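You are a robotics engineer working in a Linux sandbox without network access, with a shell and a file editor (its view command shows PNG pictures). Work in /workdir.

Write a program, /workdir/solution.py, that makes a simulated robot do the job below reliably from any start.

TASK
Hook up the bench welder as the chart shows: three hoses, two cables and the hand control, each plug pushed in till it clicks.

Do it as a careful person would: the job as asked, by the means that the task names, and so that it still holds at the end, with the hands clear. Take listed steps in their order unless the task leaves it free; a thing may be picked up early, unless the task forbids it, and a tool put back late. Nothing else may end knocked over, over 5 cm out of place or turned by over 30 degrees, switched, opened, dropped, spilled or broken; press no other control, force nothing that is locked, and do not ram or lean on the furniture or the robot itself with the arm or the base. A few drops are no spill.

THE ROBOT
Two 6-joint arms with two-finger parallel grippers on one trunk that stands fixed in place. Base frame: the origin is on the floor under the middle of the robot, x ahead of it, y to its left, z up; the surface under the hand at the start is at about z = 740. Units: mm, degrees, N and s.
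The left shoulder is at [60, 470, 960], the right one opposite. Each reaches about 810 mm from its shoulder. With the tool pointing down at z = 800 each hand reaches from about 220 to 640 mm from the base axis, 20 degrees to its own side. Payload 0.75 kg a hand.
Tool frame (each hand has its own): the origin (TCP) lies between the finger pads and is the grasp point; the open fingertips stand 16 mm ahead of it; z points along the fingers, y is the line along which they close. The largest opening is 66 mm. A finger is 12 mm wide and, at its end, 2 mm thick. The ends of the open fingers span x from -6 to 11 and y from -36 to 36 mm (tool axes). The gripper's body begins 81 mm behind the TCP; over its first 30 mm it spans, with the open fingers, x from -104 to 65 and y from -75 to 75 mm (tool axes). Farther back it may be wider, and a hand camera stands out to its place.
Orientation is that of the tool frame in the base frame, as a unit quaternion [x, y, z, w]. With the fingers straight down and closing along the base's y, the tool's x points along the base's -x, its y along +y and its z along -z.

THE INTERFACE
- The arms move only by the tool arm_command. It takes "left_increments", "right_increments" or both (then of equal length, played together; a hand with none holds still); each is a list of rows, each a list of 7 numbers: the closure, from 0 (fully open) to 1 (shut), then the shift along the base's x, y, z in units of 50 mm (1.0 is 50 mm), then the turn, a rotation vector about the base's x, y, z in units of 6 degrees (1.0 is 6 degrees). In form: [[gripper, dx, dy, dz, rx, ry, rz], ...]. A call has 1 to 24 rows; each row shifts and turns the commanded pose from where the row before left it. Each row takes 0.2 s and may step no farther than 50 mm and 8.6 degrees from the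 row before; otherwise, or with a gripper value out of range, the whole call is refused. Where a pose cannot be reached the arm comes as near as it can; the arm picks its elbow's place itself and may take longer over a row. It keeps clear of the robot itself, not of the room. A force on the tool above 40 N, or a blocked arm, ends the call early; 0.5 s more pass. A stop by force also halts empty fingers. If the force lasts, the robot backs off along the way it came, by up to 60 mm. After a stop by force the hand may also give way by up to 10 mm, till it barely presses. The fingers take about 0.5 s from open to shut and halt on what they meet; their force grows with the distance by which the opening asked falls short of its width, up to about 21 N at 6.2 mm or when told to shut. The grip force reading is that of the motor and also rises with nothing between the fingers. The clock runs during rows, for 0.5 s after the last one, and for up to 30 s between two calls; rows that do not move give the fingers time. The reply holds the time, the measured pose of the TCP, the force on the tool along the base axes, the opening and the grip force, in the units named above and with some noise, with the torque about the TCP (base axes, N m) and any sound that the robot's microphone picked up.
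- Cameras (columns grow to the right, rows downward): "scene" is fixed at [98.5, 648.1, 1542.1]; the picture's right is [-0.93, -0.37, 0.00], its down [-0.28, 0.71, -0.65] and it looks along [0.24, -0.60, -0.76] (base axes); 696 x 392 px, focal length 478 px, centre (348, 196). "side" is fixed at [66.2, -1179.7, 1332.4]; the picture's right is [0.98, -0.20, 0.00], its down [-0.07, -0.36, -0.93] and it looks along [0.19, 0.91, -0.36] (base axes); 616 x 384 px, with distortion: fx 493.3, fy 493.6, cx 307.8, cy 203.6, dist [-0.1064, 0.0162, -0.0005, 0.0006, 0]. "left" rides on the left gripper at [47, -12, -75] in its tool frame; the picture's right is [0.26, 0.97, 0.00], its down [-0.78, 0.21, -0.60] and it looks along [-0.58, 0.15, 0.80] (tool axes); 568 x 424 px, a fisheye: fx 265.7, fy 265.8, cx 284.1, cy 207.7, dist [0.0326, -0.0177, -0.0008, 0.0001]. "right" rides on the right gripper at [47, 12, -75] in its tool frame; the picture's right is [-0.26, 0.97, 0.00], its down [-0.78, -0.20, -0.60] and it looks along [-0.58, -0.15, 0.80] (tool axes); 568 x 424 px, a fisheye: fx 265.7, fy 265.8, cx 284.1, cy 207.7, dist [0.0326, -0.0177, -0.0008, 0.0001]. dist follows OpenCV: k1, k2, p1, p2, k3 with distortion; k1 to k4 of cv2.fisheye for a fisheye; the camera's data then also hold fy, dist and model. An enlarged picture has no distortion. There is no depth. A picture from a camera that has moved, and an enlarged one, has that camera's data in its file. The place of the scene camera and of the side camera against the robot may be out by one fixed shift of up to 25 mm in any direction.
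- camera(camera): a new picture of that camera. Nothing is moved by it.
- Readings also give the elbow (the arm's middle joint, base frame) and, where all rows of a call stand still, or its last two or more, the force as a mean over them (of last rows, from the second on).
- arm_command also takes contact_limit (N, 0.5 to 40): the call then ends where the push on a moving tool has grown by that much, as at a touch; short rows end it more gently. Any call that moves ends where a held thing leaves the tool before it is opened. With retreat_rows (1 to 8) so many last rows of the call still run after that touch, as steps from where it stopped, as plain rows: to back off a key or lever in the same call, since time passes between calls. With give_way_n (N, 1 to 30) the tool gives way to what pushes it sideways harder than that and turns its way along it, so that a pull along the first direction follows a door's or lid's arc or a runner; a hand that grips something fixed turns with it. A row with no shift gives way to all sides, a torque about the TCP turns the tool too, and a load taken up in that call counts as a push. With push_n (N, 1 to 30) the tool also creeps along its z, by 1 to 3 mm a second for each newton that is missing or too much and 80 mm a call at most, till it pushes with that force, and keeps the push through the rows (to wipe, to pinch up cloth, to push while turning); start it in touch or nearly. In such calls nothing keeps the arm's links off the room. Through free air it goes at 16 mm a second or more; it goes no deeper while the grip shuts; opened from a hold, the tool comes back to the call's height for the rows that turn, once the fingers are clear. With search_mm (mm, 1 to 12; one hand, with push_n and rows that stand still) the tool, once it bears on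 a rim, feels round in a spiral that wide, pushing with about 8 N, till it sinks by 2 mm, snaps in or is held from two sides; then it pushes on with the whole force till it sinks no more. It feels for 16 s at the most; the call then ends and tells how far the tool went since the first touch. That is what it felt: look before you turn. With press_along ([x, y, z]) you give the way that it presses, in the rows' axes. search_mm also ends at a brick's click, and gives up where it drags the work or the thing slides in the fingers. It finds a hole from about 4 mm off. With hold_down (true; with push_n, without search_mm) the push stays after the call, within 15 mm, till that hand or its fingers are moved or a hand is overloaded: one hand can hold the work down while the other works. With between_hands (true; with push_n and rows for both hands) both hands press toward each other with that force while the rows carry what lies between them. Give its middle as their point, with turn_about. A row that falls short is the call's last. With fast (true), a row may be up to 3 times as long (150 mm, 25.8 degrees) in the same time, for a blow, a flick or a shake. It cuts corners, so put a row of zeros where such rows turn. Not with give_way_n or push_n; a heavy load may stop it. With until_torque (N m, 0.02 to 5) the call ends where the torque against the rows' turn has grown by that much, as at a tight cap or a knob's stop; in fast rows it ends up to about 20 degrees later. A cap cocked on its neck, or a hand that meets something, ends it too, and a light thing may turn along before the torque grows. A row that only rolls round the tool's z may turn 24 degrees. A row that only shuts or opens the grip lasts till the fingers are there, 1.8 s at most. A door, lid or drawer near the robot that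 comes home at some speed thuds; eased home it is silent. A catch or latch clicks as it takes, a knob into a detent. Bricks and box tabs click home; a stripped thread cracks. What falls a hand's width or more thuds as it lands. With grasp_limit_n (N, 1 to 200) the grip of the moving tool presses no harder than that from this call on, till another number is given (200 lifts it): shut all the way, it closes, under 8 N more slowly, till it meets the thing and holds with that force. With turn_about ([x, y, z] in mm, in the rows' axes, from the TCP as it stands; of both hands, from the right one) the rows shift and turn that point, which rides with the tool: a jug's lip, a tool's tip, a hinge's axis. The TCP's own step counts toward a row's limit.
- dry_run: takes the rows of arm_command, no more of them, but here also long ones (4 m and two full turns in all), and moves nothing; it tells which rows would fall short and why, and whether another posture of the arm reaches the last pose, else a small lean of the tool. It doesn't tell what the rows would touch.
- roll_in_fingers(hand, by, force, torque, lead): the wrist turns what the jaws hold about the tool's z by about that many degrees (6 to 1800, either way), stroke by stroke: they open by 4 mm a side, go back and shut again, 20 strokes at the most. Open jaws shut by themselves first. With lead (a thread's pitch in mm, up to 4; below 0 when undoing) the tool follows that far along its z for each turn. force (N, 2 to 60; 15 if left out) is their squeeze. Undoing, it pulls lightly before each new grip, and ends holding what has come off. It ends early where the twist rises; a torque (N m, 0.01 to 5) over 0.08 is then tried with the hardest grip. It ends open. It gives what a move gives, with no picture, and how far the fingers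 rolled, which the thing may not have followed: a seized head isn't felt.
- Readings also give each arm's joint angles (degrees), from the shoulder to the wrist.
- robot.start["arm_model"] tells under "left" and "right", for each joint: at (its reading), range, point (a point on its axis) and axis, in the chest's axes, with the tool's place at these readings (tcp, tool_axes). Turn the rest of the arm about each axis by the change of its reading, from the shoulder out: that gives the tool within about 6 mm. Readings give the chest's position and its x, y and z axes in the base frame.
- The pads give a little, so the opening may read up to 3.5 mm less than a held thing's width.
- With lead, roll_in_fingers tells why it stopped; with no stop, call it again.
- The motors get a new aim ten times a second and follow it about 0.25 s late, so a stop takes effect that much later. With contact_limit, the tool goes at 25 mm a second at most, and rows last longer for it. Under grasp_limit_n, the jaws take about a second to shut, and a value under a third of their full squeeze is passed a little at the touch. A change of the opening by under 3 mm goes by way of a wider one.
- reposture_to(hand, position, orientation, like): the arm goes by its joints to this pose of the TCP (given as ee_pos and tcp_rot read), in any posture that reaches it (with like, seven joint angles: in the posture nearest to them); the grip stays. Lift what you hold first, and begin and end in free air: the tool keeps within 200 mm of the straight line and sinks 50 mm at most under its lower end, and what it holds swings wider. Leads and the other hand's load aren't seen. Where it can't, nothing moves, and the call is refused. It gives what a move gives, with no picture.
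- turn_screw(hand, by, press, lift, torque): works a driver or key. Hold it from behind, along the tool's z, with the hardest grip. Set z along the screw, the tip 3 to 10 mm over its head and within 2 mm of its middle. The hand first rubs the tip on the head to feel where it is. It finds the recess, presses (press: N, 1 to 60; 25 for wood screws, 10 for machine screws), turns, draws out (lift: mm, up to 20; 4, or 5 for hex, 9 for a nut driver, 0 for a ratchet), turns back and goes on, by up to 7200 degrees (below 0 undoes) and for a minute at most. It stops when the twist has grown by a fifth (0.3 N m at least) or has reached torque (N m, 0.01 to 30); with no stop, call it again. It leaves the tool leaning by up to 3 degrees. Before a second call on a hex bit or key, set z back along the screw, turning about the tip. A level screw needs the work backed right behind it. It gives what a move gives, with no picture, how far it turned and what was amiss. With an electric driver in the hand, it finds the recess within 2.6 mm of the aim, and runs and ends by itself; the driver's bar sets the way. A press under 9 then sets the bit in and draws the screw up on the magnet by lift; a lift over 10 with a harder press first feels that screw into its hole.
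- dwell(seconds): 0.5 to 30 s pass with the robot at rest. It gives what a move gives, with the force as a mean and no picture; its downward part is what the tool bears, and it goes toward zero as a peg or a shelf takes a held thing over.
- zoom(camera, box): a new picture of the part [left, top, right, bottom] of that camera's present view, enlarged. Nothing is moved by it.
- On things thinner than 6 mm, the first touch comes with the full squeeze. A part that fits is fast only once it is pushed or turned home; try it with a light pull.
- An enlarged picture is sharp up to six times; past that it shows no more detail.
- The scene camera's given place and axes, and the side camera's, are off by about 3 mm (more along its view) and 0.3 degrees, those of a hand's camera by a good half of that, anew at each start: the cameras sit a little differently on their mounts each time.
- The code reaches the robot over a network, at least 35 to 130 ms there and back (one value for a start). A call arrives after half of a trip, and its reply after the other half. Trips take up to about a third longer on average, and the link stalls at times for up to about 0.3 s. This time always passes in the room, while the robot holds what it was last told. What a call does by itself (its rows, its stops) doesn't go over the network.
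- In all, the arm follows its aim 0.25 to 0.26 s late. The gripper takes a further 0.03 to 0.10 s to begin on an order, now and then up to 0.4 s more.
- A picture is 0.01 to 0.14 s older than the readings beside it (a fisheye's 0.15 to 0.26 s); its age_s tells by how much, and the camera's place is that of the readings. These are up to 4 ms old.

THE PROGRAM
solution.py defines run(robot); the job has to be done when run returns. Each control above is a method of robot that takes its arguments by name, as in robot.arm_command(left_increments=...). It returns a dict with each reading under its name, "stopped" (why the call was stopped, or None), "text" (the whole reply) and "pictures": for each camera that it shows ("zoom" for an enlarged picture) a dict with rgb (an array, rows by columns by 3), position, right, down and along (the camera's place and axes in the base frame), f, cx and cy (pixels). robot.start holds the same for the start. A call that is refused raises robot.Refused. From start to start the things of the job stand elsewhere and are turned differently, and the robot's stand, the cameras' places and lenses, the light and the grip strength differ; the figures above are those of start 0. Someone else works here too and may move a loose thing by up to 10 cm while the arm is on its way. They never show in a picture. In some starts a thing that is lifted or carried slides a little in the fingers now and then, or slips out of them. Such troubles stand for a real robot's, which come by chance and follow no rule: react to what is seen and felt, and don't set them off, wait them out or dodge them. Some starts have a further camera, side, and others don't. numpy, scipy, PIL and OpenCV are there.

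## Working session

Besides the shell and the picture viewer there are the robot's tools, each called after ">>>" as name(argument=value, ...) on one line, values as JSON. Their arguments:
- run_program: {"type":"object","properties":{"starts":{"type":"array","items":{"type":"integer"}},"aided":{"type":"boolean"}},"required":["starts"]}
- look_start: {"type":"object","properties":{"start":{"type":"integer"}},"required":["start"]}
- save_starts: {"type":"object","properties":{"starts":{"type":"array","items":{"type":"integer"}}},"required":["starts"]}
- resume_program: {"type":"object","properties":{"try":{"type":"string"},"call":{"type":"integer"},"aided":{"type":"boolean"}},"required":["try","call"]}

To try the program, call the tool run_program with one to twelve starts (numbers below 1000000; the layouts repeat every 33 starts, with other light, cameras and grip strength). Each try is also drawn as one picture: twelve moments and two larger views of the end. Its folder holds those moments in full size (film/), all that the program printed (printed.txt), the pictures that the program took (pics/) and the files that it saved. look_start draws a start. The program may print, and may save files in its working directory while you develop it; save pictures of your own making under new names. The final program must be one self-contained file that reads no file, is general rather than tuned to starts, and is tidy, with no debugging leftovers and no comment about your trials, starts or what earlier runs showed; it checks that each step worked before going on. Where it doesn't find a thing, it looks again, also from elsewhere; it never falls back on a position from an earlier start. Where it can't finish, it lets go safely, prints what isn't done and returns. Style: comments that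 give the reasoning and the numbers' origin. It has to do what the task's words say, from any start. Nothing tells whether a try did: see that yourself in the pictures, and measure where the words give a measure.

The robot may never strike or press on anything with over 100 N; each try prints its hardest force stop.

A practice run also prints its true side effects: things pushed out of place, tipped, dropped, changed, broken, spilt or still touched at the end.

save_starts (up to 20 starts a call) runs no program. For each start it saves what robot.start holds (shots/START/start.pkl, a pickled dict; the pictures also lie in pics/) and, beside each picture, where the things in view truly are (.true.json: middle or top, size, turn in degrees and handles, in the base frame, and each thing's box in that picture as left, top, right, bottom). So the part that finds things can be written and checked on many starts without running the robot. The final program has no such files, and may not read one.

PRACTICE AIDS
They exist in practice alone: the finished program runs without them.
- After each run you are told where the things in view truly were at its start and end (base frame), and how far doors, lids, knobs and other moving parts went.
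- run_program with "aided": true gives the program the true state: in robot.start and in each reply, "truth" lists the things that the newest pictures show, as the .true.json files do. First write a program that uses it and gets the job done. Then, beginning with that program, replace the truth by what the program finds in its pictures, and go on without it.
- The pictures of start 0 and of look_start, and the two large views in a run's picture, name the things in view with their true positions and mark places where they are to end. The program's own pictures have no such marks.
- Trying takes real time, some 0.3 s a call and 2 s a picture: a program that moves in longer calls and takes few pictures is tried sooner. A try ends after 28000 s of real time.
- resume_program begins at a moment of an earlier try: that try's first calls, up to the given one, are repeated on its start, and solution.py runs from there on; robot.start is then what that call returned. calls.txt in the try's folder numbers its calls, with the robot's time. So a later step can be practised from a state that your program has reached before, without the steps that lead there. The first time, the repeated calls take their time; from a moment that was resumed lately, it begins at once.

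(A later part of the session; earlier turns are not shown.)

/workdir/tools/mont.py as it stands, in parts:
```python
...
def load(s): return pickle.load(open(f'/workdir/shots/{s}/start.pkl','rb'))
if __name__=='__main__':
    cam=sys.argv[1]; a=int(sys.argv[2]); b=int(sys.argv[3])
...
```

```bash
cd /workdir; ls -R runs/003_start0 | head -70; cat runs/003_start0/calls.txt; head -120 runs/003_start0/printed.txt | cut -c1-400
```

```text
runs/003_start0:
calls.txt
film
film.png
log.pkl
pics
printed.txt
solution.py

runs/003_start0/film:
00_0s.png
01_0s.png
02_7s.png
03_7s.png
04_7s.png
05_7s.png
06_12s.png
07_12s.png
08_12s.png
09_12s.png
10_14s.png
11_14s.png

runs/003_start0/pics:
000_left.json
000_left.png
000_right.json
000_right.png
000_scene.json
000_scene.png
000_side.json
000_side.png
001_zoom.json
001_zoom.png
006_right.json
006_right.png
007_zoom.json
007_zoom.png
009_zoom.json
009_zoom.png
010_zoom.json
010_zoom.png
011_zoom.json
011_zoom.png
012_zoom.json
012_zoom.png
015_zoom.json
015_zoom.png
016_zoom.json
016_zoom.png
1 0.1 s zoom
2 2.7 s arm_command
3 4.9 s arm_command
4 6.7 s arm_command
5 6.8 s camera
6 6.9 s zoom
7 8.9 s arm_command
8 8.9 s zoom
9 9.1 s zoom
10 9.1 s zoom
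11 9.2 s zoom
12 11.8 s arm_command
13 11.9 s zoom
14 12.0 s zoom
15 13.6 s arm_command
zoom 1.0144989490509033 1.87 times; it has an f, cx and cy of its own {'zoom': {'position': array([  98.5,  648.1, 1542.1]), 'right': array([-0.9295, -0.3689,  0.    ]), 'down': array([-0.2816,  0.7094, -0.6461]), 'along': array([ 0.2383, -0.6005, -0.7632]), 'f': 891.7, 'cx': 649.6, 'cy': 347.2, 'age_s': 0.022, 'rgb': (392, 696, 3)}}
--- left [300. 330. 950.] 1.2786247730255127 []
t: 2.7
left_ee_pos: [297.2, 328.7, 953.9]
left_tcp_rot: [0.001, 1.0, 0.001, -0.004]
left_contact_force: [5.0, -4.1, 1.3]
left_mean force: [6.32, -3.98, 0.6]
left_moment: [0.14, 0.22, 0.02]
left_opening: 66.3
left_finger_force: 0.1
left_joint angles: [30.7, -11.4, 0.0, 123.3, 0.2, 68.4, 30.4]
left_elbow: [62.3, 468.5, 1263.9]
right_ee_pos: [262.6, -122.4, 1074.0]
right_tcp_rot: [0.0, 1.0, -0.007, -0.002]
right_contact_force: [-0.4, -0.3, 0.1]
right_mean force: [0.5, 0.46, 0.44]
right_moment: [0.05, 0.09, -0.02]
right_opening: 66.0
right_finger_force: 0.1
right_joint angles: [59.9, 9.1, 0.0, 75.7, -0.2, 96.0, 59.8]
right_elbow: [109.8, -379.1, 1244.9]
left joints allow a turn about the tool's z of: [200.0, -140.0]
chest position: [-0.0, 0.1, 959.9]
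chest axes: [[1.0, 0.0, 0.0], [0.0, 1.0, 0.0], [0.0, 0.0, 1.0]]
--- right [ 300. -130.  950.] 1.2035398483276367 []
t: 4.9
left_ee_pos: [297.0, 328.8, 953.8]
left_tcp_rot: [0.001, 1.0, 0.001, -0.004]
left_contact_force: [5.5, -3.3, 0.9]
left_mean force: [5.38, -3.73, 0.44]
left_moment: [0.1, 0.19, -0.01]
left_opening: 66.3
left_finger_force: 0.1
left_joint angles: [30.6, -11.4, 0.0, 123.4, 0.2, 68.4, 30.4]
left_elbow: [62.3, 468.5, 1263.9]
right_ee_pos: [297.9, -130.9, 952.8]
right_tcp_rot: [-0.003, 1.0, 0.004, 0.005]
right_contact_force: [-0.2, 0.6, 3.6]
right_mean force: [0.04, 0.65, 3.5]
right_moment: [-0.3, 0.06, 0.0]
right_opening: 66.0
right_finger_force: 0.0
right_joint angles: [55.0, 12.8, 0.0, 94.0, -0.1, 72.5, 54.7]
right_elbow: [129.0, -368.7, 1237.8]
right joints allow a turn about the tool's z of: [120.0, -230.0]
chest position: [-0.0, 0.1, 959.9]
chest axes: [[1.0, 0.0, 0.0], [0.0, 1.0, 0.0], [0.0, 0.0, 1.0]]
--- right [ 300. -130.  880.] 1.1691205501556396 []
t: 6.7
left_ee_pos: [296.9, 328.9, 953.7]
left_tcp_rot: [0.001, 1.0, 0.0, -0.004]
left_contact_force: [5.0, -2.1, -0.4]
left_mean force: [5.25, -3.45, 0.18]
left_moment: [0.14, 0.13, -0.01]
left_opening: 66.3
left_finger_force: 0.1
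left_joint angles: [30.6, -11.4, 0.0, 123.4, 0.2, 68.4, 30.4]
left_elbow: [59.4, 471.7, 1266.7]
right_ee_pos: [299.4, -129.9, 883.3]
right_tcp_rot: [-0.002, 0.984, 0.004, 0.176]
right_contact_force: [1.1, 1.1, 3.4]
right_mean force: [0.48, 1.24, 3.92]
right_moment: [-0.3, 0.04, -0.06]
right_opening: 66.0
right_finger_force: 0.0
right_joint angles: [63.3, 13.7, 0.0, 110.0, -23.9, 48.9, 77.6]
right_elbow: [117.1, -356.6, 1236.6]
right joints allow a turn about the tool's z of: [90.0, -250.0]
chest position: [-0.0, 0.1, 959.9]
chest axes: [[1.0, 0.0, 0.0], [0.0, 1.0, 0.0], [0.0, 0.0, 1.0]]
cam 1.854477882385254 taken dict_keys(['stopped', 'text', 'taken', 'truth', 'pictures'])
zoom 1.5416576862335205 2.57 times; it has an f, cx and cy of its own {'zoom': {'position': array([ 229.1, -118. ,  936.5]), 'right': array([0.2345, 0.9673, 0.096 ]), 'down': array([ 0.5221, -0.2087,  0.8269]), 'along': array([ 0.82  , -0.1439, -0.5541]), 'f': 682.9, 'cx': 284.1, 'cy': 379.4, 'age_s': 0.19, 'rgb': (568, 568, 3)}}
--- right [ 400. -130.  830.] 0.9407258033752441 []
t: 8.9
left_ee_pos: [296.8, 329.0, 953.7]
left_tcp_rot: [0.001, 1.0, 0.0, -0.003]
left_contact_force: [4.6, -3.6, -0.4]
left_mean force: [4.84, -3.14, 0.27]
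left_moment: [0.13, 0.13, 0.0]
left_opening: 66.3
left_finger_force: 0.0
left_joint angles: [30.6, -11.4, 0.0, 123.4, 0.2, 68.3, 30.4]
left_elbow: [59.4, 471.7, 1266.7]
right_ee_pos: [397.3, -133.3, 829.0]
right_tcp_rot: [-0.004, 0.94, 0.0, 0.34]
right_contact_force: [-4.7, -6.6, 4.3]
right_mean force: [-4.34, -6.2, 3.25]
right_moment: [-0.07, 0.06, -0.16]
right_opening: 66.0
right_finger_force: 0.1
right_joint angles: [58.1, 27.1, 0.0, 109.4, -62.4, 37.7, 107.1]
right_elbow: [158.4, -308.3, 1200.1]
right joints allow a turn about the tool's z of: [60.0, -280.0]
chest position: [-0.0, 0.1, 959.9]
chest axes: [[1.0, 0.0, 0.0], [0.0, 1.0, 0.0], [0.0, 0.0, 1.0]]
zoom 1.4603140354156494 2.57 times; it has an f, cx and cy of its own {'zoom': {'position': array([ 313.2, -120.9,  855.6]), 'right': array([0.1915, 0.968 , 0.1618]), 'down': array([ 0.2152, -0.2022,  0.9554]), 'along': array([ 0.9576, -0.1481, -0.2472]), 'f': 682.9, 'cx': 284.1, 'cy': 379.4, 'age_s': 0.212, 'rgb': (568, 568, 3)}}
zoom 1.4348835945129395 5.51 times; it has an f, cx and cy of its own {'zoom': {'position': array([ 313.2, -120.9,  855.6]), 'right': array([0.1915, 0.968 , 0.1618]), 'down': array([ 0.2152, -0.2022,  0.9554]), 'along': array([ 0.9576, -0.1481, -0.2471]), 'f': 1462.7, 'cx': 284.5, 'cy': 385.9, 'age_s': 0.212, 'rgb': (568, 568, 3)}}
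zoom 1.3272125720977783 1.50 times; it has an f, cx and cy of its own {'zoom': {'position': array([   66.2, -1179.7,  1332.4]), 'right': array([ 0.9795, -0.2017,  0.    ]), 'down': array([-0.0736, -0.3575, -0.931 ]), 'along': array([ 0.1878,  0.9119, -0.365 ]), 'f': 742.2, 'cx': 241.9, 'cy': 158.8, 'age_s': 0.052, 'rgb': (385, 616, 3)}}
zoom 1.003894567489624 2.54 times; it has an f, cx and cy of its own {'zoom': {'position': array([   66.2, -1179.7,  1332.4]), 'right': array([ 0.9795, -0.2017,  0.    ]), 'down': array([-0.0736, -0.3575, -0.931 ]), 'along': array([ 0.1878,  0.9119, -0.365 ]), 'f': 1251.8, 'cx': 97.0, 'cy': 137.1, 'age_s': 0.042, 'rgb': (385, 616, 3)}}
--- left [380. 200. 830.] 1.2715775966644287 []
t: 11.8
left_ee_pos: [375.5, 204.0, 832.0]
left_tcp_rot: [0.003, 0.94, -0.002, 0.34]
left_contact_force: [-3.5, 5.8, 3.5]
left_mean force: [-3.59, 5.53, 2.5]
left_moment: [-0.21, 0.19, -0.09]
left_opening: 66.3
left_finger_force: 0.0
left_joint angles: [54.7, 17.7, 0.0, 126.2, -73.8, 32.8, 117.9]
left_elbow: [147.2, 348.9, 1229.9]
right_ee_pos: [397.8, -132.9, 829.4]
right_tcp_rot: [-0.003, 0.94, 0.0, 0.341]
right_contact_force: [-4.2, -5.9, 3.3]
right_mean force: [-3.77, -5.33, 3.55]
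right_moment: [-0.05, 0.01, -0.16]
right_opening: 66.0
right_finger_force: 0.2
right_joint angles: [58.1, 27.1, 0.0, 109.3, -62.4, 37.7, 107.1]
right_elbow: [158.4, -308.3, 1200.1]
left joints allow a turn about the tool's z of: [290.0, -50.0]
```

View /workdir/runs/003_start0/film.png

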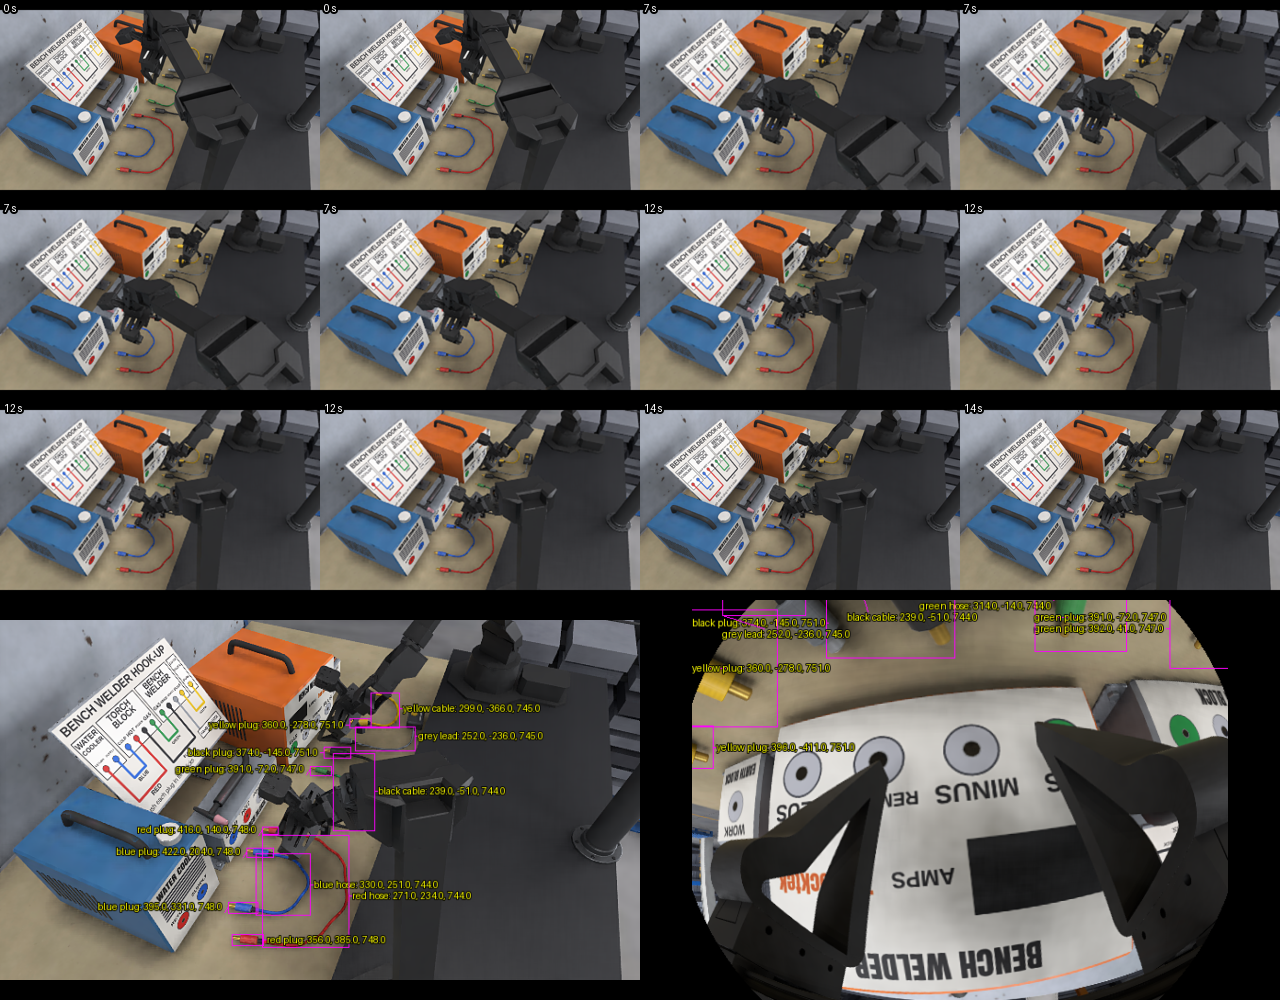

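```bash
cd /workdir; cat > tools/tile.py <<'E'
import sys, cv2, numpy as np, os
def tile(ims,n=3,out=None,labels=None,scale=1):
    if scale!=1: ims=[cv2.resize(i,None,fx=scale,fy=scale,interpolation=cv2.INTER_AREA if scale<1 else cv2.INTER_CUBIC) for i in ims]
    H=max(i.shape[0] for i in ims);W=max(i.shape[1] for i in ims)
    n=min(n,len(ims))
    o=np.zeros((H*((len(ims)+n-1)//n),W*n,3),np.uint8)
    for k,i in enumerate(ims):
        i=i.copy()
        if labels: cv2.putText(i,str(labels[k]),(5,18),0,0.6,(0,255,255),2)
        o[(k//n)*H:(k//n)*H+i.shape[0],(k%n)*W:(k%n)*W+i.shape[1]]=i
    if out: cv2.imwrite(out,o)
    return o
if __name__=='__main__':
    fs=sys.argv[3:]
    tile([cv2.imread(f) for f in fs],int(sys.argv[2]),sys.argv[1],[os.path.basename(f)[:-4] for f in fs])
E
python3 tools/tile.py v/a.png 3 runs/003_start0/pics/0{01,06,07,09,10,11,12,15,16}_*.png
```

```text
(no output)
```

View /workdir/v/a.png

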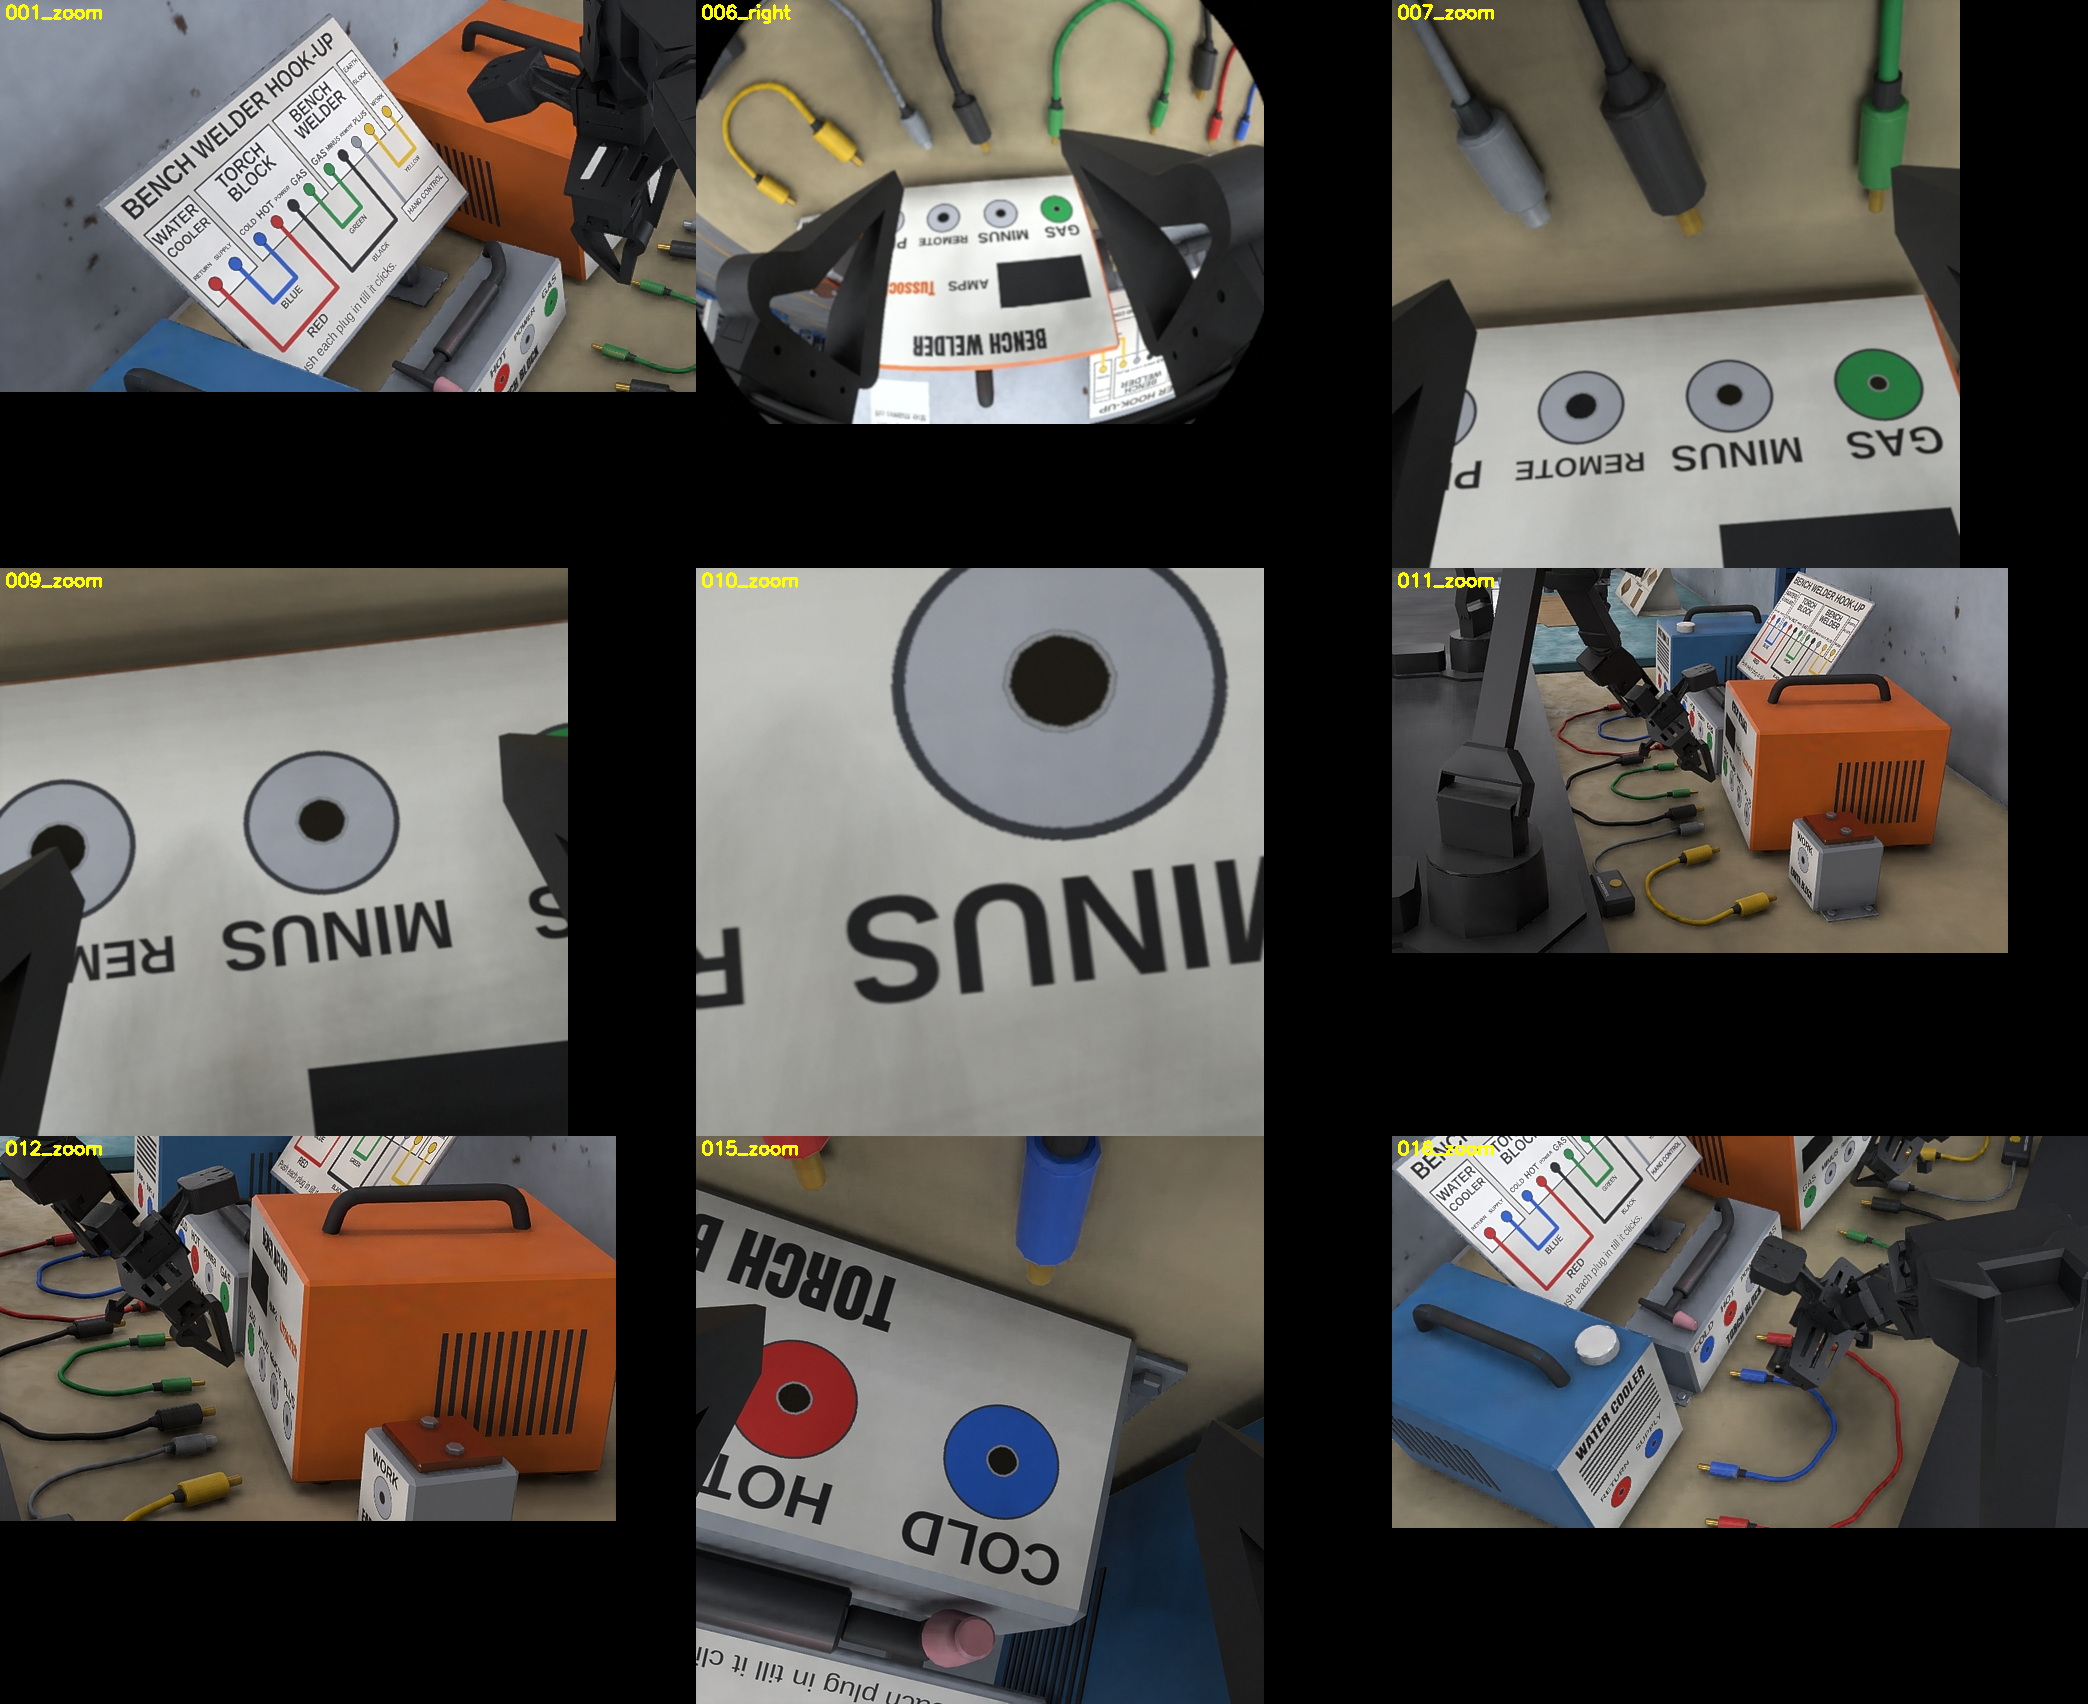

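```bash
cd /workdir; cat > xlib.py <<'E'
import numpy as np, pickle, time
from scipy.spatial.transform import Rotation as Rot
np.set_printoptions(precision=2,suppress=True,linewidth=200)
def R_of(yaw,pitch,roll=0):
    R0=np.array([[-1,0,0],[0,1,0],[0,0,-1.]])
    return Rot.from_euler('z',yaw,degrees=True).as_matrix()@Rot.from_euler('x',roll,degrees=True).as_matrix()@Rot.from_euler('y',-pitch,degrees=True).as_matrix()@R0
class X:
    def __init__(s,robot):
        s.robot=robot; st=robot.start; s.last=st
        s.cmd={h:(np.array(st[h+'_ee_pos']),Rot.from_quat(st[h+'_tcp_rot']).as_matrix()) for h in('left','right')} if 'left_ee_pos' in st else {}
        s.log=[('start',st)]; s.g={'left':0,'right':0}
    def pose(s,h):
        return np.array(s.last[h+'_ee_pos']),Rot.from_quat(s.last[h+'_tcp_rot']).as_matrix()
    def rows(s,h,rows,tag='',**kw):
        r=s.robot.arm_command(**{h+'_increments':[list(map(float,x)) for x in rows]},**kw)
        s.last=r; s.log.append((tag,r))
        p,R=s.pose(h)
        print(tag,h,'t',r['t'],'p',p,'err',p-s.cmd[h][0],'rerr',Rot.from_matrix(R@s.cmd[h][1].T).as_rotvec(degrees=True),'F',np.array(r.get(h+'_mean force',r[h+'_contact_force'])),'q',np.array(r[h+'_joint angles']),'op',r[h+'_opening'],r[h+'_finger_force'],r['stopped'],{k:v for k,v in r.items() if not k.startswith(('left','right','chest')) and k not in('t','text','pictures','truth','stopped')})
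        return r
    def go(s,h,p,R=None,g=None,step=25,still=2,tag='',**kw):
        p0,R0=s.cmd[h]; p=np.array(p,float)
        if R is None: R=R0
        if g is not None: s.g[h]=g
        g=s.g[h]
        rv=Rot.from_matrix(R@R0.T).as_rotvec(degrees=True)
        n=int(max(1,np.ceil(np.linalg.norm(p-p0)/step),np.ceil(np.linalg.norm(rv)/6)))
        rows=[[g,*((p-p0)/n/50),*(rv/n/6)]]*n+[[g,0,0,0,0,0,0]]*still
        s.cmd[h]=(p,R)
        while len(rows)>24:
            s.rows(h,rows[:24],tag,**kw); rows=rows[24:]
        return s.rows(h,rows,tag,**kw)
    def by(s,h,d,**kw): return s.go(h,s.cmd[h][0]+np.array(d,float),**kw)
    def zoom(s,c,b,tag=''):
        r=s.robot.zoom(camera=c,box=[int(x) for x in b]); s.log.append(('zoom '+c+' '+tag,r)); return r['pictures']['zoom']
    def cam(s,c,tag=''):
        r=s.robot.camera(camera=c); s.log.append(('cam '+c+' '+tag,r)); return r['pictures'][c]
    def save(s): pickle.dump(s.log,open('log.pkl','wb'))
E
cat xlib.py - > solution.py <<'E'
def run(robot):
    x=X(robot); h='right'
    x.go(h,[330,-130,900],R_of(0,45))
    x.go(h,[370,-130,800],R_of(0,45))
    for k in range(4): x.by(h,[0,0,0],tag='zero')
    for d in ([1,0,0],[0,1,0],[0,0,1]):
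        for sg in (1,-1):
            for k in range(7): x.by(h,np.array(d)*sg*1.5,tag=str(np.array(d)*sg))
    # dither
    for amp in (4,8):
      for rep in range(2):
        x.by(h,[-20,10,10],tag='away'); x.by(h,[20,-10,-10],tag='back')
        rows=[];prev=np.zeros(3)
        for k in range(20):
            a=amp*(1-k/19.); cur=a*np.array([np.cos(k*np.pi/2),np.sin(k*np.pi/2),np.cos(k*np.pi/2+0.8)])
            rows.append([0,*((cur-prev)/50),0,0,0]); prev=cur
        x.rows(h,rows+[[0]*7]*2,tag='dither%d'%amp)
    print(robot.dry_run(left_increments=[[0,1,3,-6,0,-7,0]])['text'])
    print(robot.dry_run(left_increments=[[0,1,3,-6,0,-7,0],[0,10,0,0,0,0,0]]))
    x.save()
E
```

```text
(no output)
```

>>> run_program(starts=[0], aided=true)

```text
start 0: the program ran to its end; ended at 89 s after 62 calls; force stops 0; side effects: none; picture: runs/004_start0/film.png
truly, at the start (base frame, mm): blue hose middle [330.0, 251.0, 744.0]; blue plug middle [395.0, 331.0, 748.0], turned -78.0 degrees; blue plug middle [422.0, 204.0, 748.0], turned -78.0 degrees; red hose middle [271.0, 234.0, 744.0]; red plug middle [356.0, 385.0, 748.0], turned -76.0 degrees; red plug middle [416.0, 140.0, 748.0], turned -76.0 degrees; green hose middle [314.0, -14.0, 744.0]; green plug middle [392.0, 41.0, 747.0], turned -91.0 degrees; green plug middle [391.0, -72.0, 747.0], turned -91.0 degrees; black cable middle [239.0, -51.0, 744.0]; black plug middle [336.0, 83.0, 751.0], turned -80.0 degrees; black plug middle [374.0, -145.0, 751.0], turned -80.0 degrees; yellow cable middle [299.0, -366.0, 745.0]; yellow plug middle [360.0, -278.0, 751.0], turned -75.0 degrees; yellow plug middle [396.0, -411.0, 751.0], turned -75.0 degrees; grey lead middle [252.0, -236.0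, 745.0]
truly, at the end (base frame, mm): blue hose middle [330.0, 251.0, 744.0]; blue plug middle [395.0, 331.0, 748.0], turned -78.0 degrees; blue plug middle [422.0, 204.0, 748.0], turned -78.0 degrees; red hose middle [271.0, 234.0, 744.0]; red plug middle [356.0, 385.0, 748.0], turned -76.0 degrees; red plug middle [416.0, 140.0, 748.0], turned -76.0 degrees; green hose middle [314.0, -14.0, 744.0]; green plug middle [392.0, 41.0, 747.0], turned -91.0 degrees; green plug middle [391.0, -72.0, 747.0], turned -91.0 degrees; black cable middle [239.0, -51.0, 744.0]; black plug middle [336.0, 83.0, 751.0], turned -80.0 degrees; black plug middle [374.0, -145.0, 751.0], turned -80.0 degrees; yellow cable middle [299.0, -366.0, 745.0]; yellow plug middle [360.0, -278.0, 751.0], turned -75.0 degrees; yellow plug middle [396.0, -411.0, 751.0], turned -75.0 degrees; grey lead middle [252.0, -236.0, 745.0]
[{'name': 'blue hose', 'centre': [330.0, 251.0, 744.0], 'corners': [[395.0, 198.0, 748.0], [368.0, 325.0, 748.0], [307.0, 295.0, 743.0], [333.0, 198.0, 743.0]], 'top_z': 748.0}, {'name': 'blue plug', 'centre': [395.0, 331.0, 748.0], 'size': [16.0, 16.0, 57.0], 'yaw': -78.0, 'tilt': 90, 'foot_top_z': [740.0, 756.0]}, {'name': 'blue plug', 'centre': [422.0, 204.0, 748.0], 'size': [16.0, 16.0, 57.0], 'yaw': -78.0, 'tilt': 90, 'foot_top_z': [740.0, 756.0]}, {'name': 'red hose', 'centre': [271.0, 234.0, 744.0], 'corners': [[389.0, 133.0, 748.0], [329.0, 378.0, 748.0], [236.0, 329.0, 743.0], [265.0, 145.0, 743.0]], 'top_z': 748.0}, {'name': 'red plug', 'centre': [356.0, 385.0, 748.0], 'size': [16.0, 16.0, 57.0], 'yaw': -76.0, 'tilt': 90, 'foot_top_z': [740.0, 756.0]}, {'name': 'red plug', 'centre': [416.0, 140.0, 748.0], 'size': [16.0, 16.0, 57.0], 'yaw': -76.0, 'tilt': 90, 'foot_top_z':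 [740.0, 756.0]}, {'name': 'green hose', 'centre': [314.0, -14.0, 744.0], 'corners': [[364.0, -71.0, 747.0], [366.0, 42.0, 747.0], [304.0, 32.0, 743.0], [292.0, -50.0, 743.0]], 'top_z': 747.0}, {'name': 'green plug', 'centre': [392.0, 41.0, 747.0], 'size': [15.0, 15.0, 55.0], 'yaw': -91.0, 'tilt': 90, 'foot_top_z': [740.0, 755.0]}, {'name': 'green plug', 'centre': [391.0, -72.0, 747.0], 'size': [15.0, 15.0, 55.0], 'yaw': -91.0, 'tilt': 90, 'foot_top_z': [740.0, 755.0]}, {'name': 'black cable', 'centre': [239.0, -51.0, 744.0], 'corners': [[341.0, -151.0, 751.0], [303.0, 77.0, 751.0], [212.0, 40.0, 744.0], [235.0, -143.0, 744.0]], 'top_z': 751.0}, {'name': 'black plug', 'centre': [336.0, 83.0, 751.0], 'size': [22.0, 22.0, 69.0], 'yaw': -80.0, 'tilt': 90, 'foot_top_z': [740.0, 762.0]}, {'name': 'black plug', 'centre': [374.0, -145.0, 751.0], 'size': [22.0, 22.0, 69.0], 'yaw': -80.0, 'tilt': 90, 'foot_top_z': [740.0, 762.0]}, {'name': 'yellow cable', 'centre': [299.0, -366.0, 745.0], 'corners': [[364.0, -420.0, 751.0], [328.0, -287.0, 751.0], [277.0, -312.0, 744.0], [307.0, -424.0, 744.0]], 'top_z': 751.0}, {'name': 'yellow plug', 'centre': [360.0, -278.0, 751.0], 'size': [22.0, 22.0, 69.0], 'yaw': -75.0, 'tilt': 90, 'foot_top_z': [740.0, 762.0]}, {'name': 'yellow plug', 'centre': [396.0, -411.0, 751.0], 'size': [22.0, 22.0, 69.0], 'yaw': -75.0, 'tilt': 90, 'foot_top_z': [740.0, 762.0]}, {'name': 'grey lead', 'centre': [252.0, -236.0, 745.0], 'corners': [[343.0, -200.0, 749.0], [343.0, -200.0, 749.0], [206.0, -268.0, 744.0], [212.0, -315.0, 752.0]], 'top_z': 753.0}], 'pictures': {}}
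```

```bash
cd /workdir; cat $(ls -d runs/* | tail -1)/printed.txt | cut -c1-260
```

```text
 right t 2.6 p [ 329.1 -132.1  906.7] err [-0.9 -2.1  6.7] rerr [ 0.32 -0.18  0.13] F [0.91 1.66 3.32] q [ 69.3  13.5   0.  115.8 -60.   49.8 109.8] op 66.0 0.1 None {}
 right t 4.6 p [ 364.9 -135.7  800.5] err [-5.1 -5.7  0.5] rerr [-0.37  0.08  0.59] F [-3.76 -5.58  3.85] q [ 63.9  30.2   0.  115.4 -77.3  40.5 128. ] op 66.0 0.0 None {}
zero right t 5.8 p [ 365.  -135.4  800.6] err [-5.  -5.4  0.6] rerr [-0.37 -0.03  0.59] F [-3.73 -5.26  4.26] q [ 63.9  30.2   0.  115.3 -77.3  40.4 128. ] op 66.0 0.1 None {}
zero right t 7.0 p [ 365.1 -135.2  800.6] err [-4.9 -5.2  0.6] rerr [-0.37 -0.03  0.59] F [-3.6  -5.05  3.69] q [ 63.9  30.2   0.  115.3 -77.3  40.4 128. ] op 66.0 0.1 None {}
zero right t 8.2 p [ 365.1 -134.9  800.6] err [-4.9 -4.9  0.6] rerr [-0.37 -0.03  0.59] F [-3.08 -4.59  3.81] q [ 63.9  30.3   0.  115.3 -77.3  40.4 128. ] op 66.0 0.1 None {}
zero right t 9.4 p [ 365.2 -134.8  800.6] err [-4.8 -4.8  0.6] rerr [-0.26 -0.03  0.64] F [-2.97 -4.24  3.85] q [ 63.9  30.3   0.  115.2 -77.3  40.4 128. ] op 66.0 0.0 None {}
[1 0 0] right t 10.6 p [ 367.2 -135.   800.3] err [-4.3 -5.   0.3] rerr [-0.18 -0.03  0.42] F [-4.21 -5.73  3.93] q [ 63.6  30.4   0.  115.  -77.4  40.3 128. ] op 66.0 0.1 None {}
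[1 0 0] right t 11.8 p [ 368.1 -134.4  800.8] err [-4.9 -4.4  0.8] rerr [-0.26 -0.03  0.64] F [-4.11 -6.21  3.31] q [ 63.5  30.4   0.  114.8 -77.4  40.3 127.7] op 66.0 0.0 None {}
[1 0 0] right t 12.9 p [ 370.2 -134.5  800.3] err [-4.3 -4.5  0.3] rerr [-0.18 -0.03  0.42] F [-4.1  -6.02  4.02] q [ 63.2  30.6   0.  114.6 -77.4  40.2 127.6] op 66.0 0.0 None {}
[1 0 0] right t 14.2 p [ 371.6 -134.9  800.4] err [-4.4 -4.9  0.4] rerr [-0.28 -0.03  0.38] F [-3.37 -5.56  3.64] q [ 63.   30.6   0.  114.5 -77.4  40.1 127.3] op 66.0 0.1 None {}
[1 0 0] right t 15.3 p [ 372.9 -134.9  800.8] err [-4.6 -4.9  0.8] rerr [-0.33 -0.03  0.49] F [-3.73 -5.72  2.96] q [ 62.8  30.6   0.  114.4 -77.4  40.  127.1] op 66.0 0.1 None {}
[1 0 0] right t 16.5 p [ 374.6 -135.3  801. ] err [-4.4 -5.3  1. ] rerr [-0.24 -0.03  0.27] F [-3.97 -5.77  3.74] q [ 62.6  30.6   0.  114.2 -77.4  39.9 126.9] op 66.0 0.1 None {}
[1 0 0] right t 17.7 p [ 376.7 -135.4  800.3] err [-3.8 -5.4  0.3] rerr [-0.24  0.08  0.27] F [-3.89 -5.66  4.05] q [ 62.3  30.9   0.  114.  -77.5  39.7 126.9] op 66.0 0.1 None {}
[-1  0  0] right t 18.9 p [ 376.8 -135.1  800.3] err [-2.2 -5.1  0.3] rerr [-0.28 -0.03  0.38] F [-3.26 -4.49  2.87] q [ 62.3  30.9   0.  114.  -77.5  39.7 126.9] op 66.0 0.0 None {}
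[-1  0  0] right t 20.1 p [ 376.8 -135.   800.3] err [-0.7 -5.   0.3] rerr [-0.18  0.08  0.42] F [-0.55 -0.54  1.9 ] q [ 62.3  30.9   0.  113.9 -77.5  39.7 126.9] op 66.0 0.0 None {}
[-1  0  0] right t 21.3 p [ 376.2 -134.5  800.3] err [ 0.2 -4.5  0.3] rerr [-0.18  0.08  0.42] F [ 0.44 -0.34  0.16] q [ 62.4  30.9   0.  113.9 -77.5  39.7 126.9] op 66.0 0.0 None {}
[-1  0  0] right t 22.5 p [ 373.5 -132.5  799.9] err [-1.  -2.5 -0.1] rerr [-0.16  0.08  0.68] F [ 1.55  1.49 -0.83] q [ 62.8  30.9   0.  113.9 -77.3  39.8 126.9] op 66.0 0.1 None {}
[-1  0  0] right t 23.6 p [ 372.  -131.6  800.2] err [-1.  -1.6  0.2] rerr [-0.2   0.08  0.79] F [ 2.54  3.25 -1.79] q [ 63.1  30.9   0.  114.  -77.3  39.9 127.1] op 66.0 0.1 None {}
[-1  0  0] right t 24.8 p [ 371.3 -132.   799.8] err [-0.2 -2.  -0.2] rerr [0.04 0.08 0.51] F [ 2.38  2.95 -0.89] q [ 63.2  30.9   0.  114.1 -77.3  39.9 127.4] op 66.0 0.1 None {}
[-1  0  0] right t 26.0 p [ 369.8 -131.2  799.4] err [-0.2 -1.2 -0.6] rerr [-0.01  0.08  0.62] F [ 2.66  2.86 -1.51] q [ 63.4  30.9   0.  114.1 -77.2  40.1 127.4] op 66.0 0.0 None {}
[0 1 0] right t 27.2 p [ 369.  -131.3  799.5] err [-1.  -2.8 -0.5] rerr [-0.01  0.08  0.62] F [ 1.69  0.84 -0.71] q [ 63.5  30.9   0.  114.1 -77.1  40.2 127.4] op 66.0 0.1 None {}
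[0 1 0] right t 28.4 p [ 368.5 -131.8  799.2] err [-1.5 -4.8 -0.8] rerr [-0.22  0.23  0.53] F [ 0.4  -1.94 -0.03] q [ 63.6  30.9   0.  114.1 -76.7  40.2 127.2] op 66.0 0.1 None {}
[0 1 0] right t 29.6 p [ 367.7 -131.3  799.1] err [-2.3 -5.8 -0.9] rerr [-0.22  0.33  0.53] F [-1.12 -5.41  0.77] q [ 63.7  30.9   0.  114.1 -76.5  40.3 127. ] op 66.0 0.1 None {}
[0 1 0] right t 30.8 p [ 367.1 -130.1  799.6] err [-2.9 -6.1 -0.4] rerr [-0.22  0.23  0.53] F [-2.2  -6.48  1.58] q [ 63.9  30.9   0.  113.9 -76.2  40.5 126.9] op 66.0 0.0 None {}
[0 1 0] right t 32.0 p [ 367.4 -127.9  800.9] err [-2.6 -5.4  0.9] rerr [-0.18  0.23  0.42] F [-2.28 -6.75  2.25] q [ 64.   30.9   0.  113.5 -75.8  40.6 126.5] op 66.0 0.1 None {}
[0 1 0] right t 33.2 p [ 368.  -125.7  802.3] err [-2.  -4.7  2.3] rerr [0.04 0.23 0.51] F [-2.56 -7.26  3.42] q [ 64.   31.    0.  113.  -75.5  40.7 126.1] op 66.0 0.0 None {}
[0 1 0] right t 34.4 p [ 368.2 -124.6  801.5] err [-1.8 -5.1  1.5] rerr [0.04 0.08 0.51] F [-2.63 -7.39  2.8 ] q [ 64.1  31.2   0.  112.8 -75.4  40.8 126. ] op 66.0 0.0 None {}
[ 0 -1  0] right t 35.6 p [ 368.3 -124.4  801.6] err [-1.7 -3.4  1.6] rerr [0.04 0.08 0.51] F [-1.6  -3.7   3.27] q [ 64.1  31.2   0.  112.7 -75.4  40.8 126. ] op 66.0 0.1 None {}
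[ 0 -1  0] right t 36.8 p [ 368.4 -124.3  801.7] err [-1.6 -1.8  1.7] rerr [ 0.04 -0.03  0.51] F [-0.36 -0.98  2.81] q [ 64.1  31.2   0.  112.7 -75.5  40.8 126.1] op 66.0 0.2 None {}
[ 0 -1  0] right t 37.9 p [ 368.3 -125.   801.3] err [-1.7 -1.   1.3] rerr [-0.01 -0.13  0.62] F [1.01 3.61 0.92] q [ 64.1  31.2   0.  112.9 -75.9  40.8 126.5] op 66.0 0.1 None {}
[ 0 -1  0] right t 39.1 p [ 368.1 -126.4  800.4] err [-1.9 -0.9  0.4] rerr [-0.22 -0.03  0.53] F [1.27 4.33 0.24] q [ 64.1  31.2   0.  113.2 -76.3  40.7 126.7] op 66.0 0.0 None {}
[ 0 -1  0] right t 40.3 p [ 368.3 -128.5  799.7] err [-1.7 -1.5 -0.3] rerr [-0.37 -0.03  0.59] F [ 1.57  5.4  -0.99] q [ 63.9  31.2   0.  113.5 -76.5  40.6 126.9] op 66.0 0.0 None {}
[ 0 -1  0] right t 41.5 p [ 367.4 -130.4  798.3] err [-2.6 -1.9 -1.7] rerr [-0.62  0.08  0.61] F [ 1.82  5.97 -2.92] q [ 63.9  31.2   0.  113.9 -76.6  40.6 127. ] op 66.0 0.0 None {}
[ 0 -1  0] right t 42.7 p [ 367.6 -132.7  797.1] err [-2.4 -2.7 -2.9] rerr [-0.73  0.18  0.57] F [ 2.49  6.89 -3.94] q [ 63.7  31.2   0.  114.3 -77.   40.4 127.3] op 66.0 0.0 None {}
[0 0 1] right t 43.9 p [ 367.6 -132.8  797.1] err [-2.4 -2.8 -4.4] rerr [-0.73  0.18  0.57] F [ 1.96  5.01 -4.7 ] q [ 63.7  31.2   0.  114.3 -77.   40.4 127.3] op 66.0 0.1 None {}
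[0 0 1] right t 45.1 p [ 367.3 -133.2  797.2] err [-2.7 -3.2 -5.8] rerr [-0.77  0.33  0.67] F [ 3.84  7.52 -7.16] q [ 63.7  31.1   0.  114.4 -76.8  40.4 127.1] op 66.0 0.0 None {}
[0 0 1] right t 46.3 p [ 367.3 -133.5  798.8] err [-2.7 -3.5 -5.7] rerr [-0.82  0.33  0.78] F [ 2.72  7.06 -7.51] q [ 63.7  30.8   0.  114.4 -76.5  40.4 126.7] op 66.0 0.1 None {}
[0 0 1] right t 47.5 p [ 367.2 -133.6  799.3] err [-2.8 -3.6 -6.7] rerr [-0.77  0.33  0.67] F [ 3.36  6.67 -7.32] q [ 63.7  30.7   0.  114.4 -76.4  40.4 126.5] op 66.0 0.1 None {}
[0 0 1] right t 48.7 p [ 367.  -133.5  800.7] err [-3.  -3.5 -6.8] rerr [-0.67  0.33  0.72] F [ 3.25  6.37 -7.14] q [ 63.6  30.5   0.  114.5 -76.2  40.4 126.3] op 66.0 0.2 None {}
[0 0 1] right t 49.9 p [ 366.8 -133.4  802. ] err [-3.2 -3.4 -7. ] rerr [-0.77  0.48  0.67] F [ 3.54  6.08 -7.41] q [ 63.6  30.2   0.  114.5 -75.8  40.4 125.8] op 66.0 0.1 None {}
[0 0 1] right t 51.0 p [ 366.5 -133.4  803.9] err [-3.5 -3.4 -6.6] rerr [-0.67  0.33  0.72] F [ 4.22  7.02 -7.08] q [ 63.7  29.9   0.  114.6 -75.6  40.4 125.7] op 66.0 0.0 None {}
[ 0  0 -1] right t 52.2 p [ 366.5 -133.5  804. ] err [-3.5 -3.5 -5. ] rerr [-0.67  0.33  0.72] F [ 2.3   5.1  -5.01] q [ 63.6  29.9   0.  114.6 -75.6  40.4 125.7] op 66.0 0.2 None {}
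[ 0  0 -1] right t 53.4 p [ 366.7 -133.4  804.3] err [-3.3 -3.4 -3.2] rerr [-0.52  0.33  0.65] F [ 1.76  4.38 -3.16] q [ 63.6  29.8   0.  114.7 -75.8  40.4 126. ] op 66.0 0.0 None {}
[ 0  0 -1] right t 54.6 p [ 367.3 -133.3  804.5] err [-2.7 -3.3 -1.5] rerr [-0.26  0.18  0.64] F [ 0.37  2.34 -0.46] q [ 63.6  29.8   0.  114.7 -76.1  40.4 126.3] op 66.0 0.1 None {}
[ 0  0 -1] right t 55.8 p [ 367.3 -133.3  804.5] err [-2.7 -3.3  0. ] rerr [-0.37  0.18  0.59] F [ 0.24  1.72 -0.38] q [ 63.6  29.8   0.  114.7 -76.1  40.4 126.3] op 66.0 0.0 None {}
[ 0  0 -1] right t 57.0 p [ 367.6 -133.   804.7] err [-2.4 -3.   1.7] rerr [-0.22  0.08  0.53] F [-0.7  -0.44  2.27] q [ 63.6  29.8   0.  114.7 -76.4  40.4 126.6] op 66.0 0.0 None {}
[ 0  0 -1] right t 58.2 p [ 367.8 -132.9  804.7] err [-2.2 -2.9  3.2] rerr [-0.11 -0.03  0.57] F [-2.04 -2.99  4.38] q [ 63.6  29.9   0.  114.7 -76.6  40.4 126.8] op 66.0 0.1 None {}
[ 0  0 -1] right t 59.4 p [ 368.3 -132.7  803.5] err [-1.7 -2.7  3.5] rerr [ 0.04 -0.18  0.51] F [-1.26 -0.27  3.87] q [ 63.6  30.1   0.  114.7 -77.2  40.4 127.5] op 66.0 0.1 None {}
away right t 60.5 p [ 347.9 -125.7  802.2] err [-2.1 -5.7 -7.8] rerr [-0.99  0.44  0.58] F [ 2.22  3.58 -6.86] q [ 66.8  30.1   0.  114.6 -73.6  42.3 126.3] op 66.0 0.0 None {}
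back right t 61.7 p [ 369.5 -133.6  803.9] err [-0.5 -3.6  3.9] rerr [-0.07 -0.18  0.47] F [-1.09 -0.92  2.73] q [ 63.4  30.    0.  114.7 -77.   40.4 127.3] op 66.0 0.0 None {}
dither4 right t 66.7 p [ 367.8 -134.   799. ] err [-2.2 -4.  -1. ] rerr [-0.37  0.08  0.59] F [-0.48  0.23  1.  ] q [ 63.6  30.7   0.  114.7 -77.2  40.3 127.7] op 66.0 0.0 None {}
away right t 67.9 p [ 347.2 -126.1  800.5] err [-2.8 -6.1 -9.5] rerr [-1.14  0.59  0.65] F [ 1.64  2.32 -7.04] q [ 66.9  30.3   0.  114.6 -73.7  42.3 126.5] op 66.0 0.1 None {}
back right t 69.1 p [ 366.6 -132.6  802.2] err [-3.4 -2.6  2.2] rerr [-0.07 -0.13  0.47] F [1.11 3.79 0.51] q [ 63.8  30.3   0.  114.7 -77.   40.6 127.7] op 66.0 0.0 None {}
dither4 right t 74.2 p [ 368.3 -134.1  800.1] err [-1.7 -4.1  0.1] rerr [-0.33 -0.03  0.49] F [-0.22 -0.7   1.73] q [ 63.5  30.6   0.  114.7 -77.3  40.3 127.7] op 66.0 0.1 None {}
away right t 75.3 p [ 345.8 -125.4  801.4] err [-4.2 -5.4 -8.6] rerr [-1.39  0.69  0.66] F [ 0.03 -1.04 -6.57] q [ 67.1  30.2   0.  114.5 -73.   42.6 125.9] op 66.0 0.1 None {}
back right t 76.5 p [ 368.2 -132.8  803.5] err [-1.8 -2.8  3.5] rerr [-0.13 -0.03  0.32] F [-1.24 -1.29  2.46] q [ 63.7  30.2   0.  114.5 -76.8  40.6 127.2] op 66.0 0.0 None {}
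dither8 right t 81.5 p [ 367.8 -134.5  797.8] err [-2.2 -4.5 -2.2] rerr [-0.48  0.18  0.55] F [ 1.08  0.46 -1.52] q [ 63.5  30.9   0.  114.7 -77.2  40.2 127.6] op 66.0 0.0 None {}
away right t 82.7 p [ 347.2 -125.9  801. ] err [-2.8 -5.9 -9. ] rerr [-1.09  0.44  0.54] F [ 1.72  2.27 -6.68] q [ 66.9  30.3   0.  114.6 -73.5  42.4 126.4] op 66.0 0.1 None {}
back right t 83.9 p [ 367.2 -132.8  801.6] err [-2.8 -2.8  1.6] rerr [-0.18 -0.03  0.42] F [-1.85 -1.82  3.19] q [ 63.8  30.4   0.  114.6 -77.1  40.5 127.7] op 66.0 0.1 None {}
dither8 right t 88.9 p [ 366.9 -135.2  796.3] err [-3.1 -5.2 -3.7] rerr [-0.73  0.33  0.57] F [ 0.6   0.71 -1.94] q [ 63.6  31.    0.  114.8 -77.3  40.2 127.7] op 66.0 0.0 None {}
every row is in reach
{'stopped': None, 'text': 'left hand would fall short: row 2 (row 2: joint 2 at its end (1 is at the shoulder); short by 90.0 mm and 0.0 degrees; no clear posture reaches the last pose from here)', 'left hand would fall short': 'row 2 (row 2: joint 2 at its en
```

```bash
cd /workdir; cat xlib.py - > solution.py <<'E'
def run(robot):
    x=X(robot); h='right'
    x.go('left',[300,330,950],R_of(0,45))
    x.cam('left')
    x.go(h,[300,-160,950],R_of(10,0))
    x.cam(h); x.zoom(h,[84,0,484,300])
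    x.go(h,[330,-153,850],R_of(10,20))
    x.cam(h); x.zoom(h,[184,0,384,200])
    x.go(h,[330,-153,810],R_of(10,45))
    x.cam(h); x.zoom(h,[184,0,384,200])
    x.go(h,[355,-148,780],R_of(10,45))
    x.cam(h); x.zoom(h,[184,0,384,200])
    x.zoom('side',[330,220,410,290])
    x.go(h,[355,-148,780],R_of(10,45),g=0.4)
    x.cam(h)
    x.go(h,[355,-148,780],R_of(10,45),g=1)
    x.cam(h); x.zoom(h,[220,90,340,210])
    x.zoom('side',[310,200,390,280])
    x.save()
E
```

```text
(no output)
```

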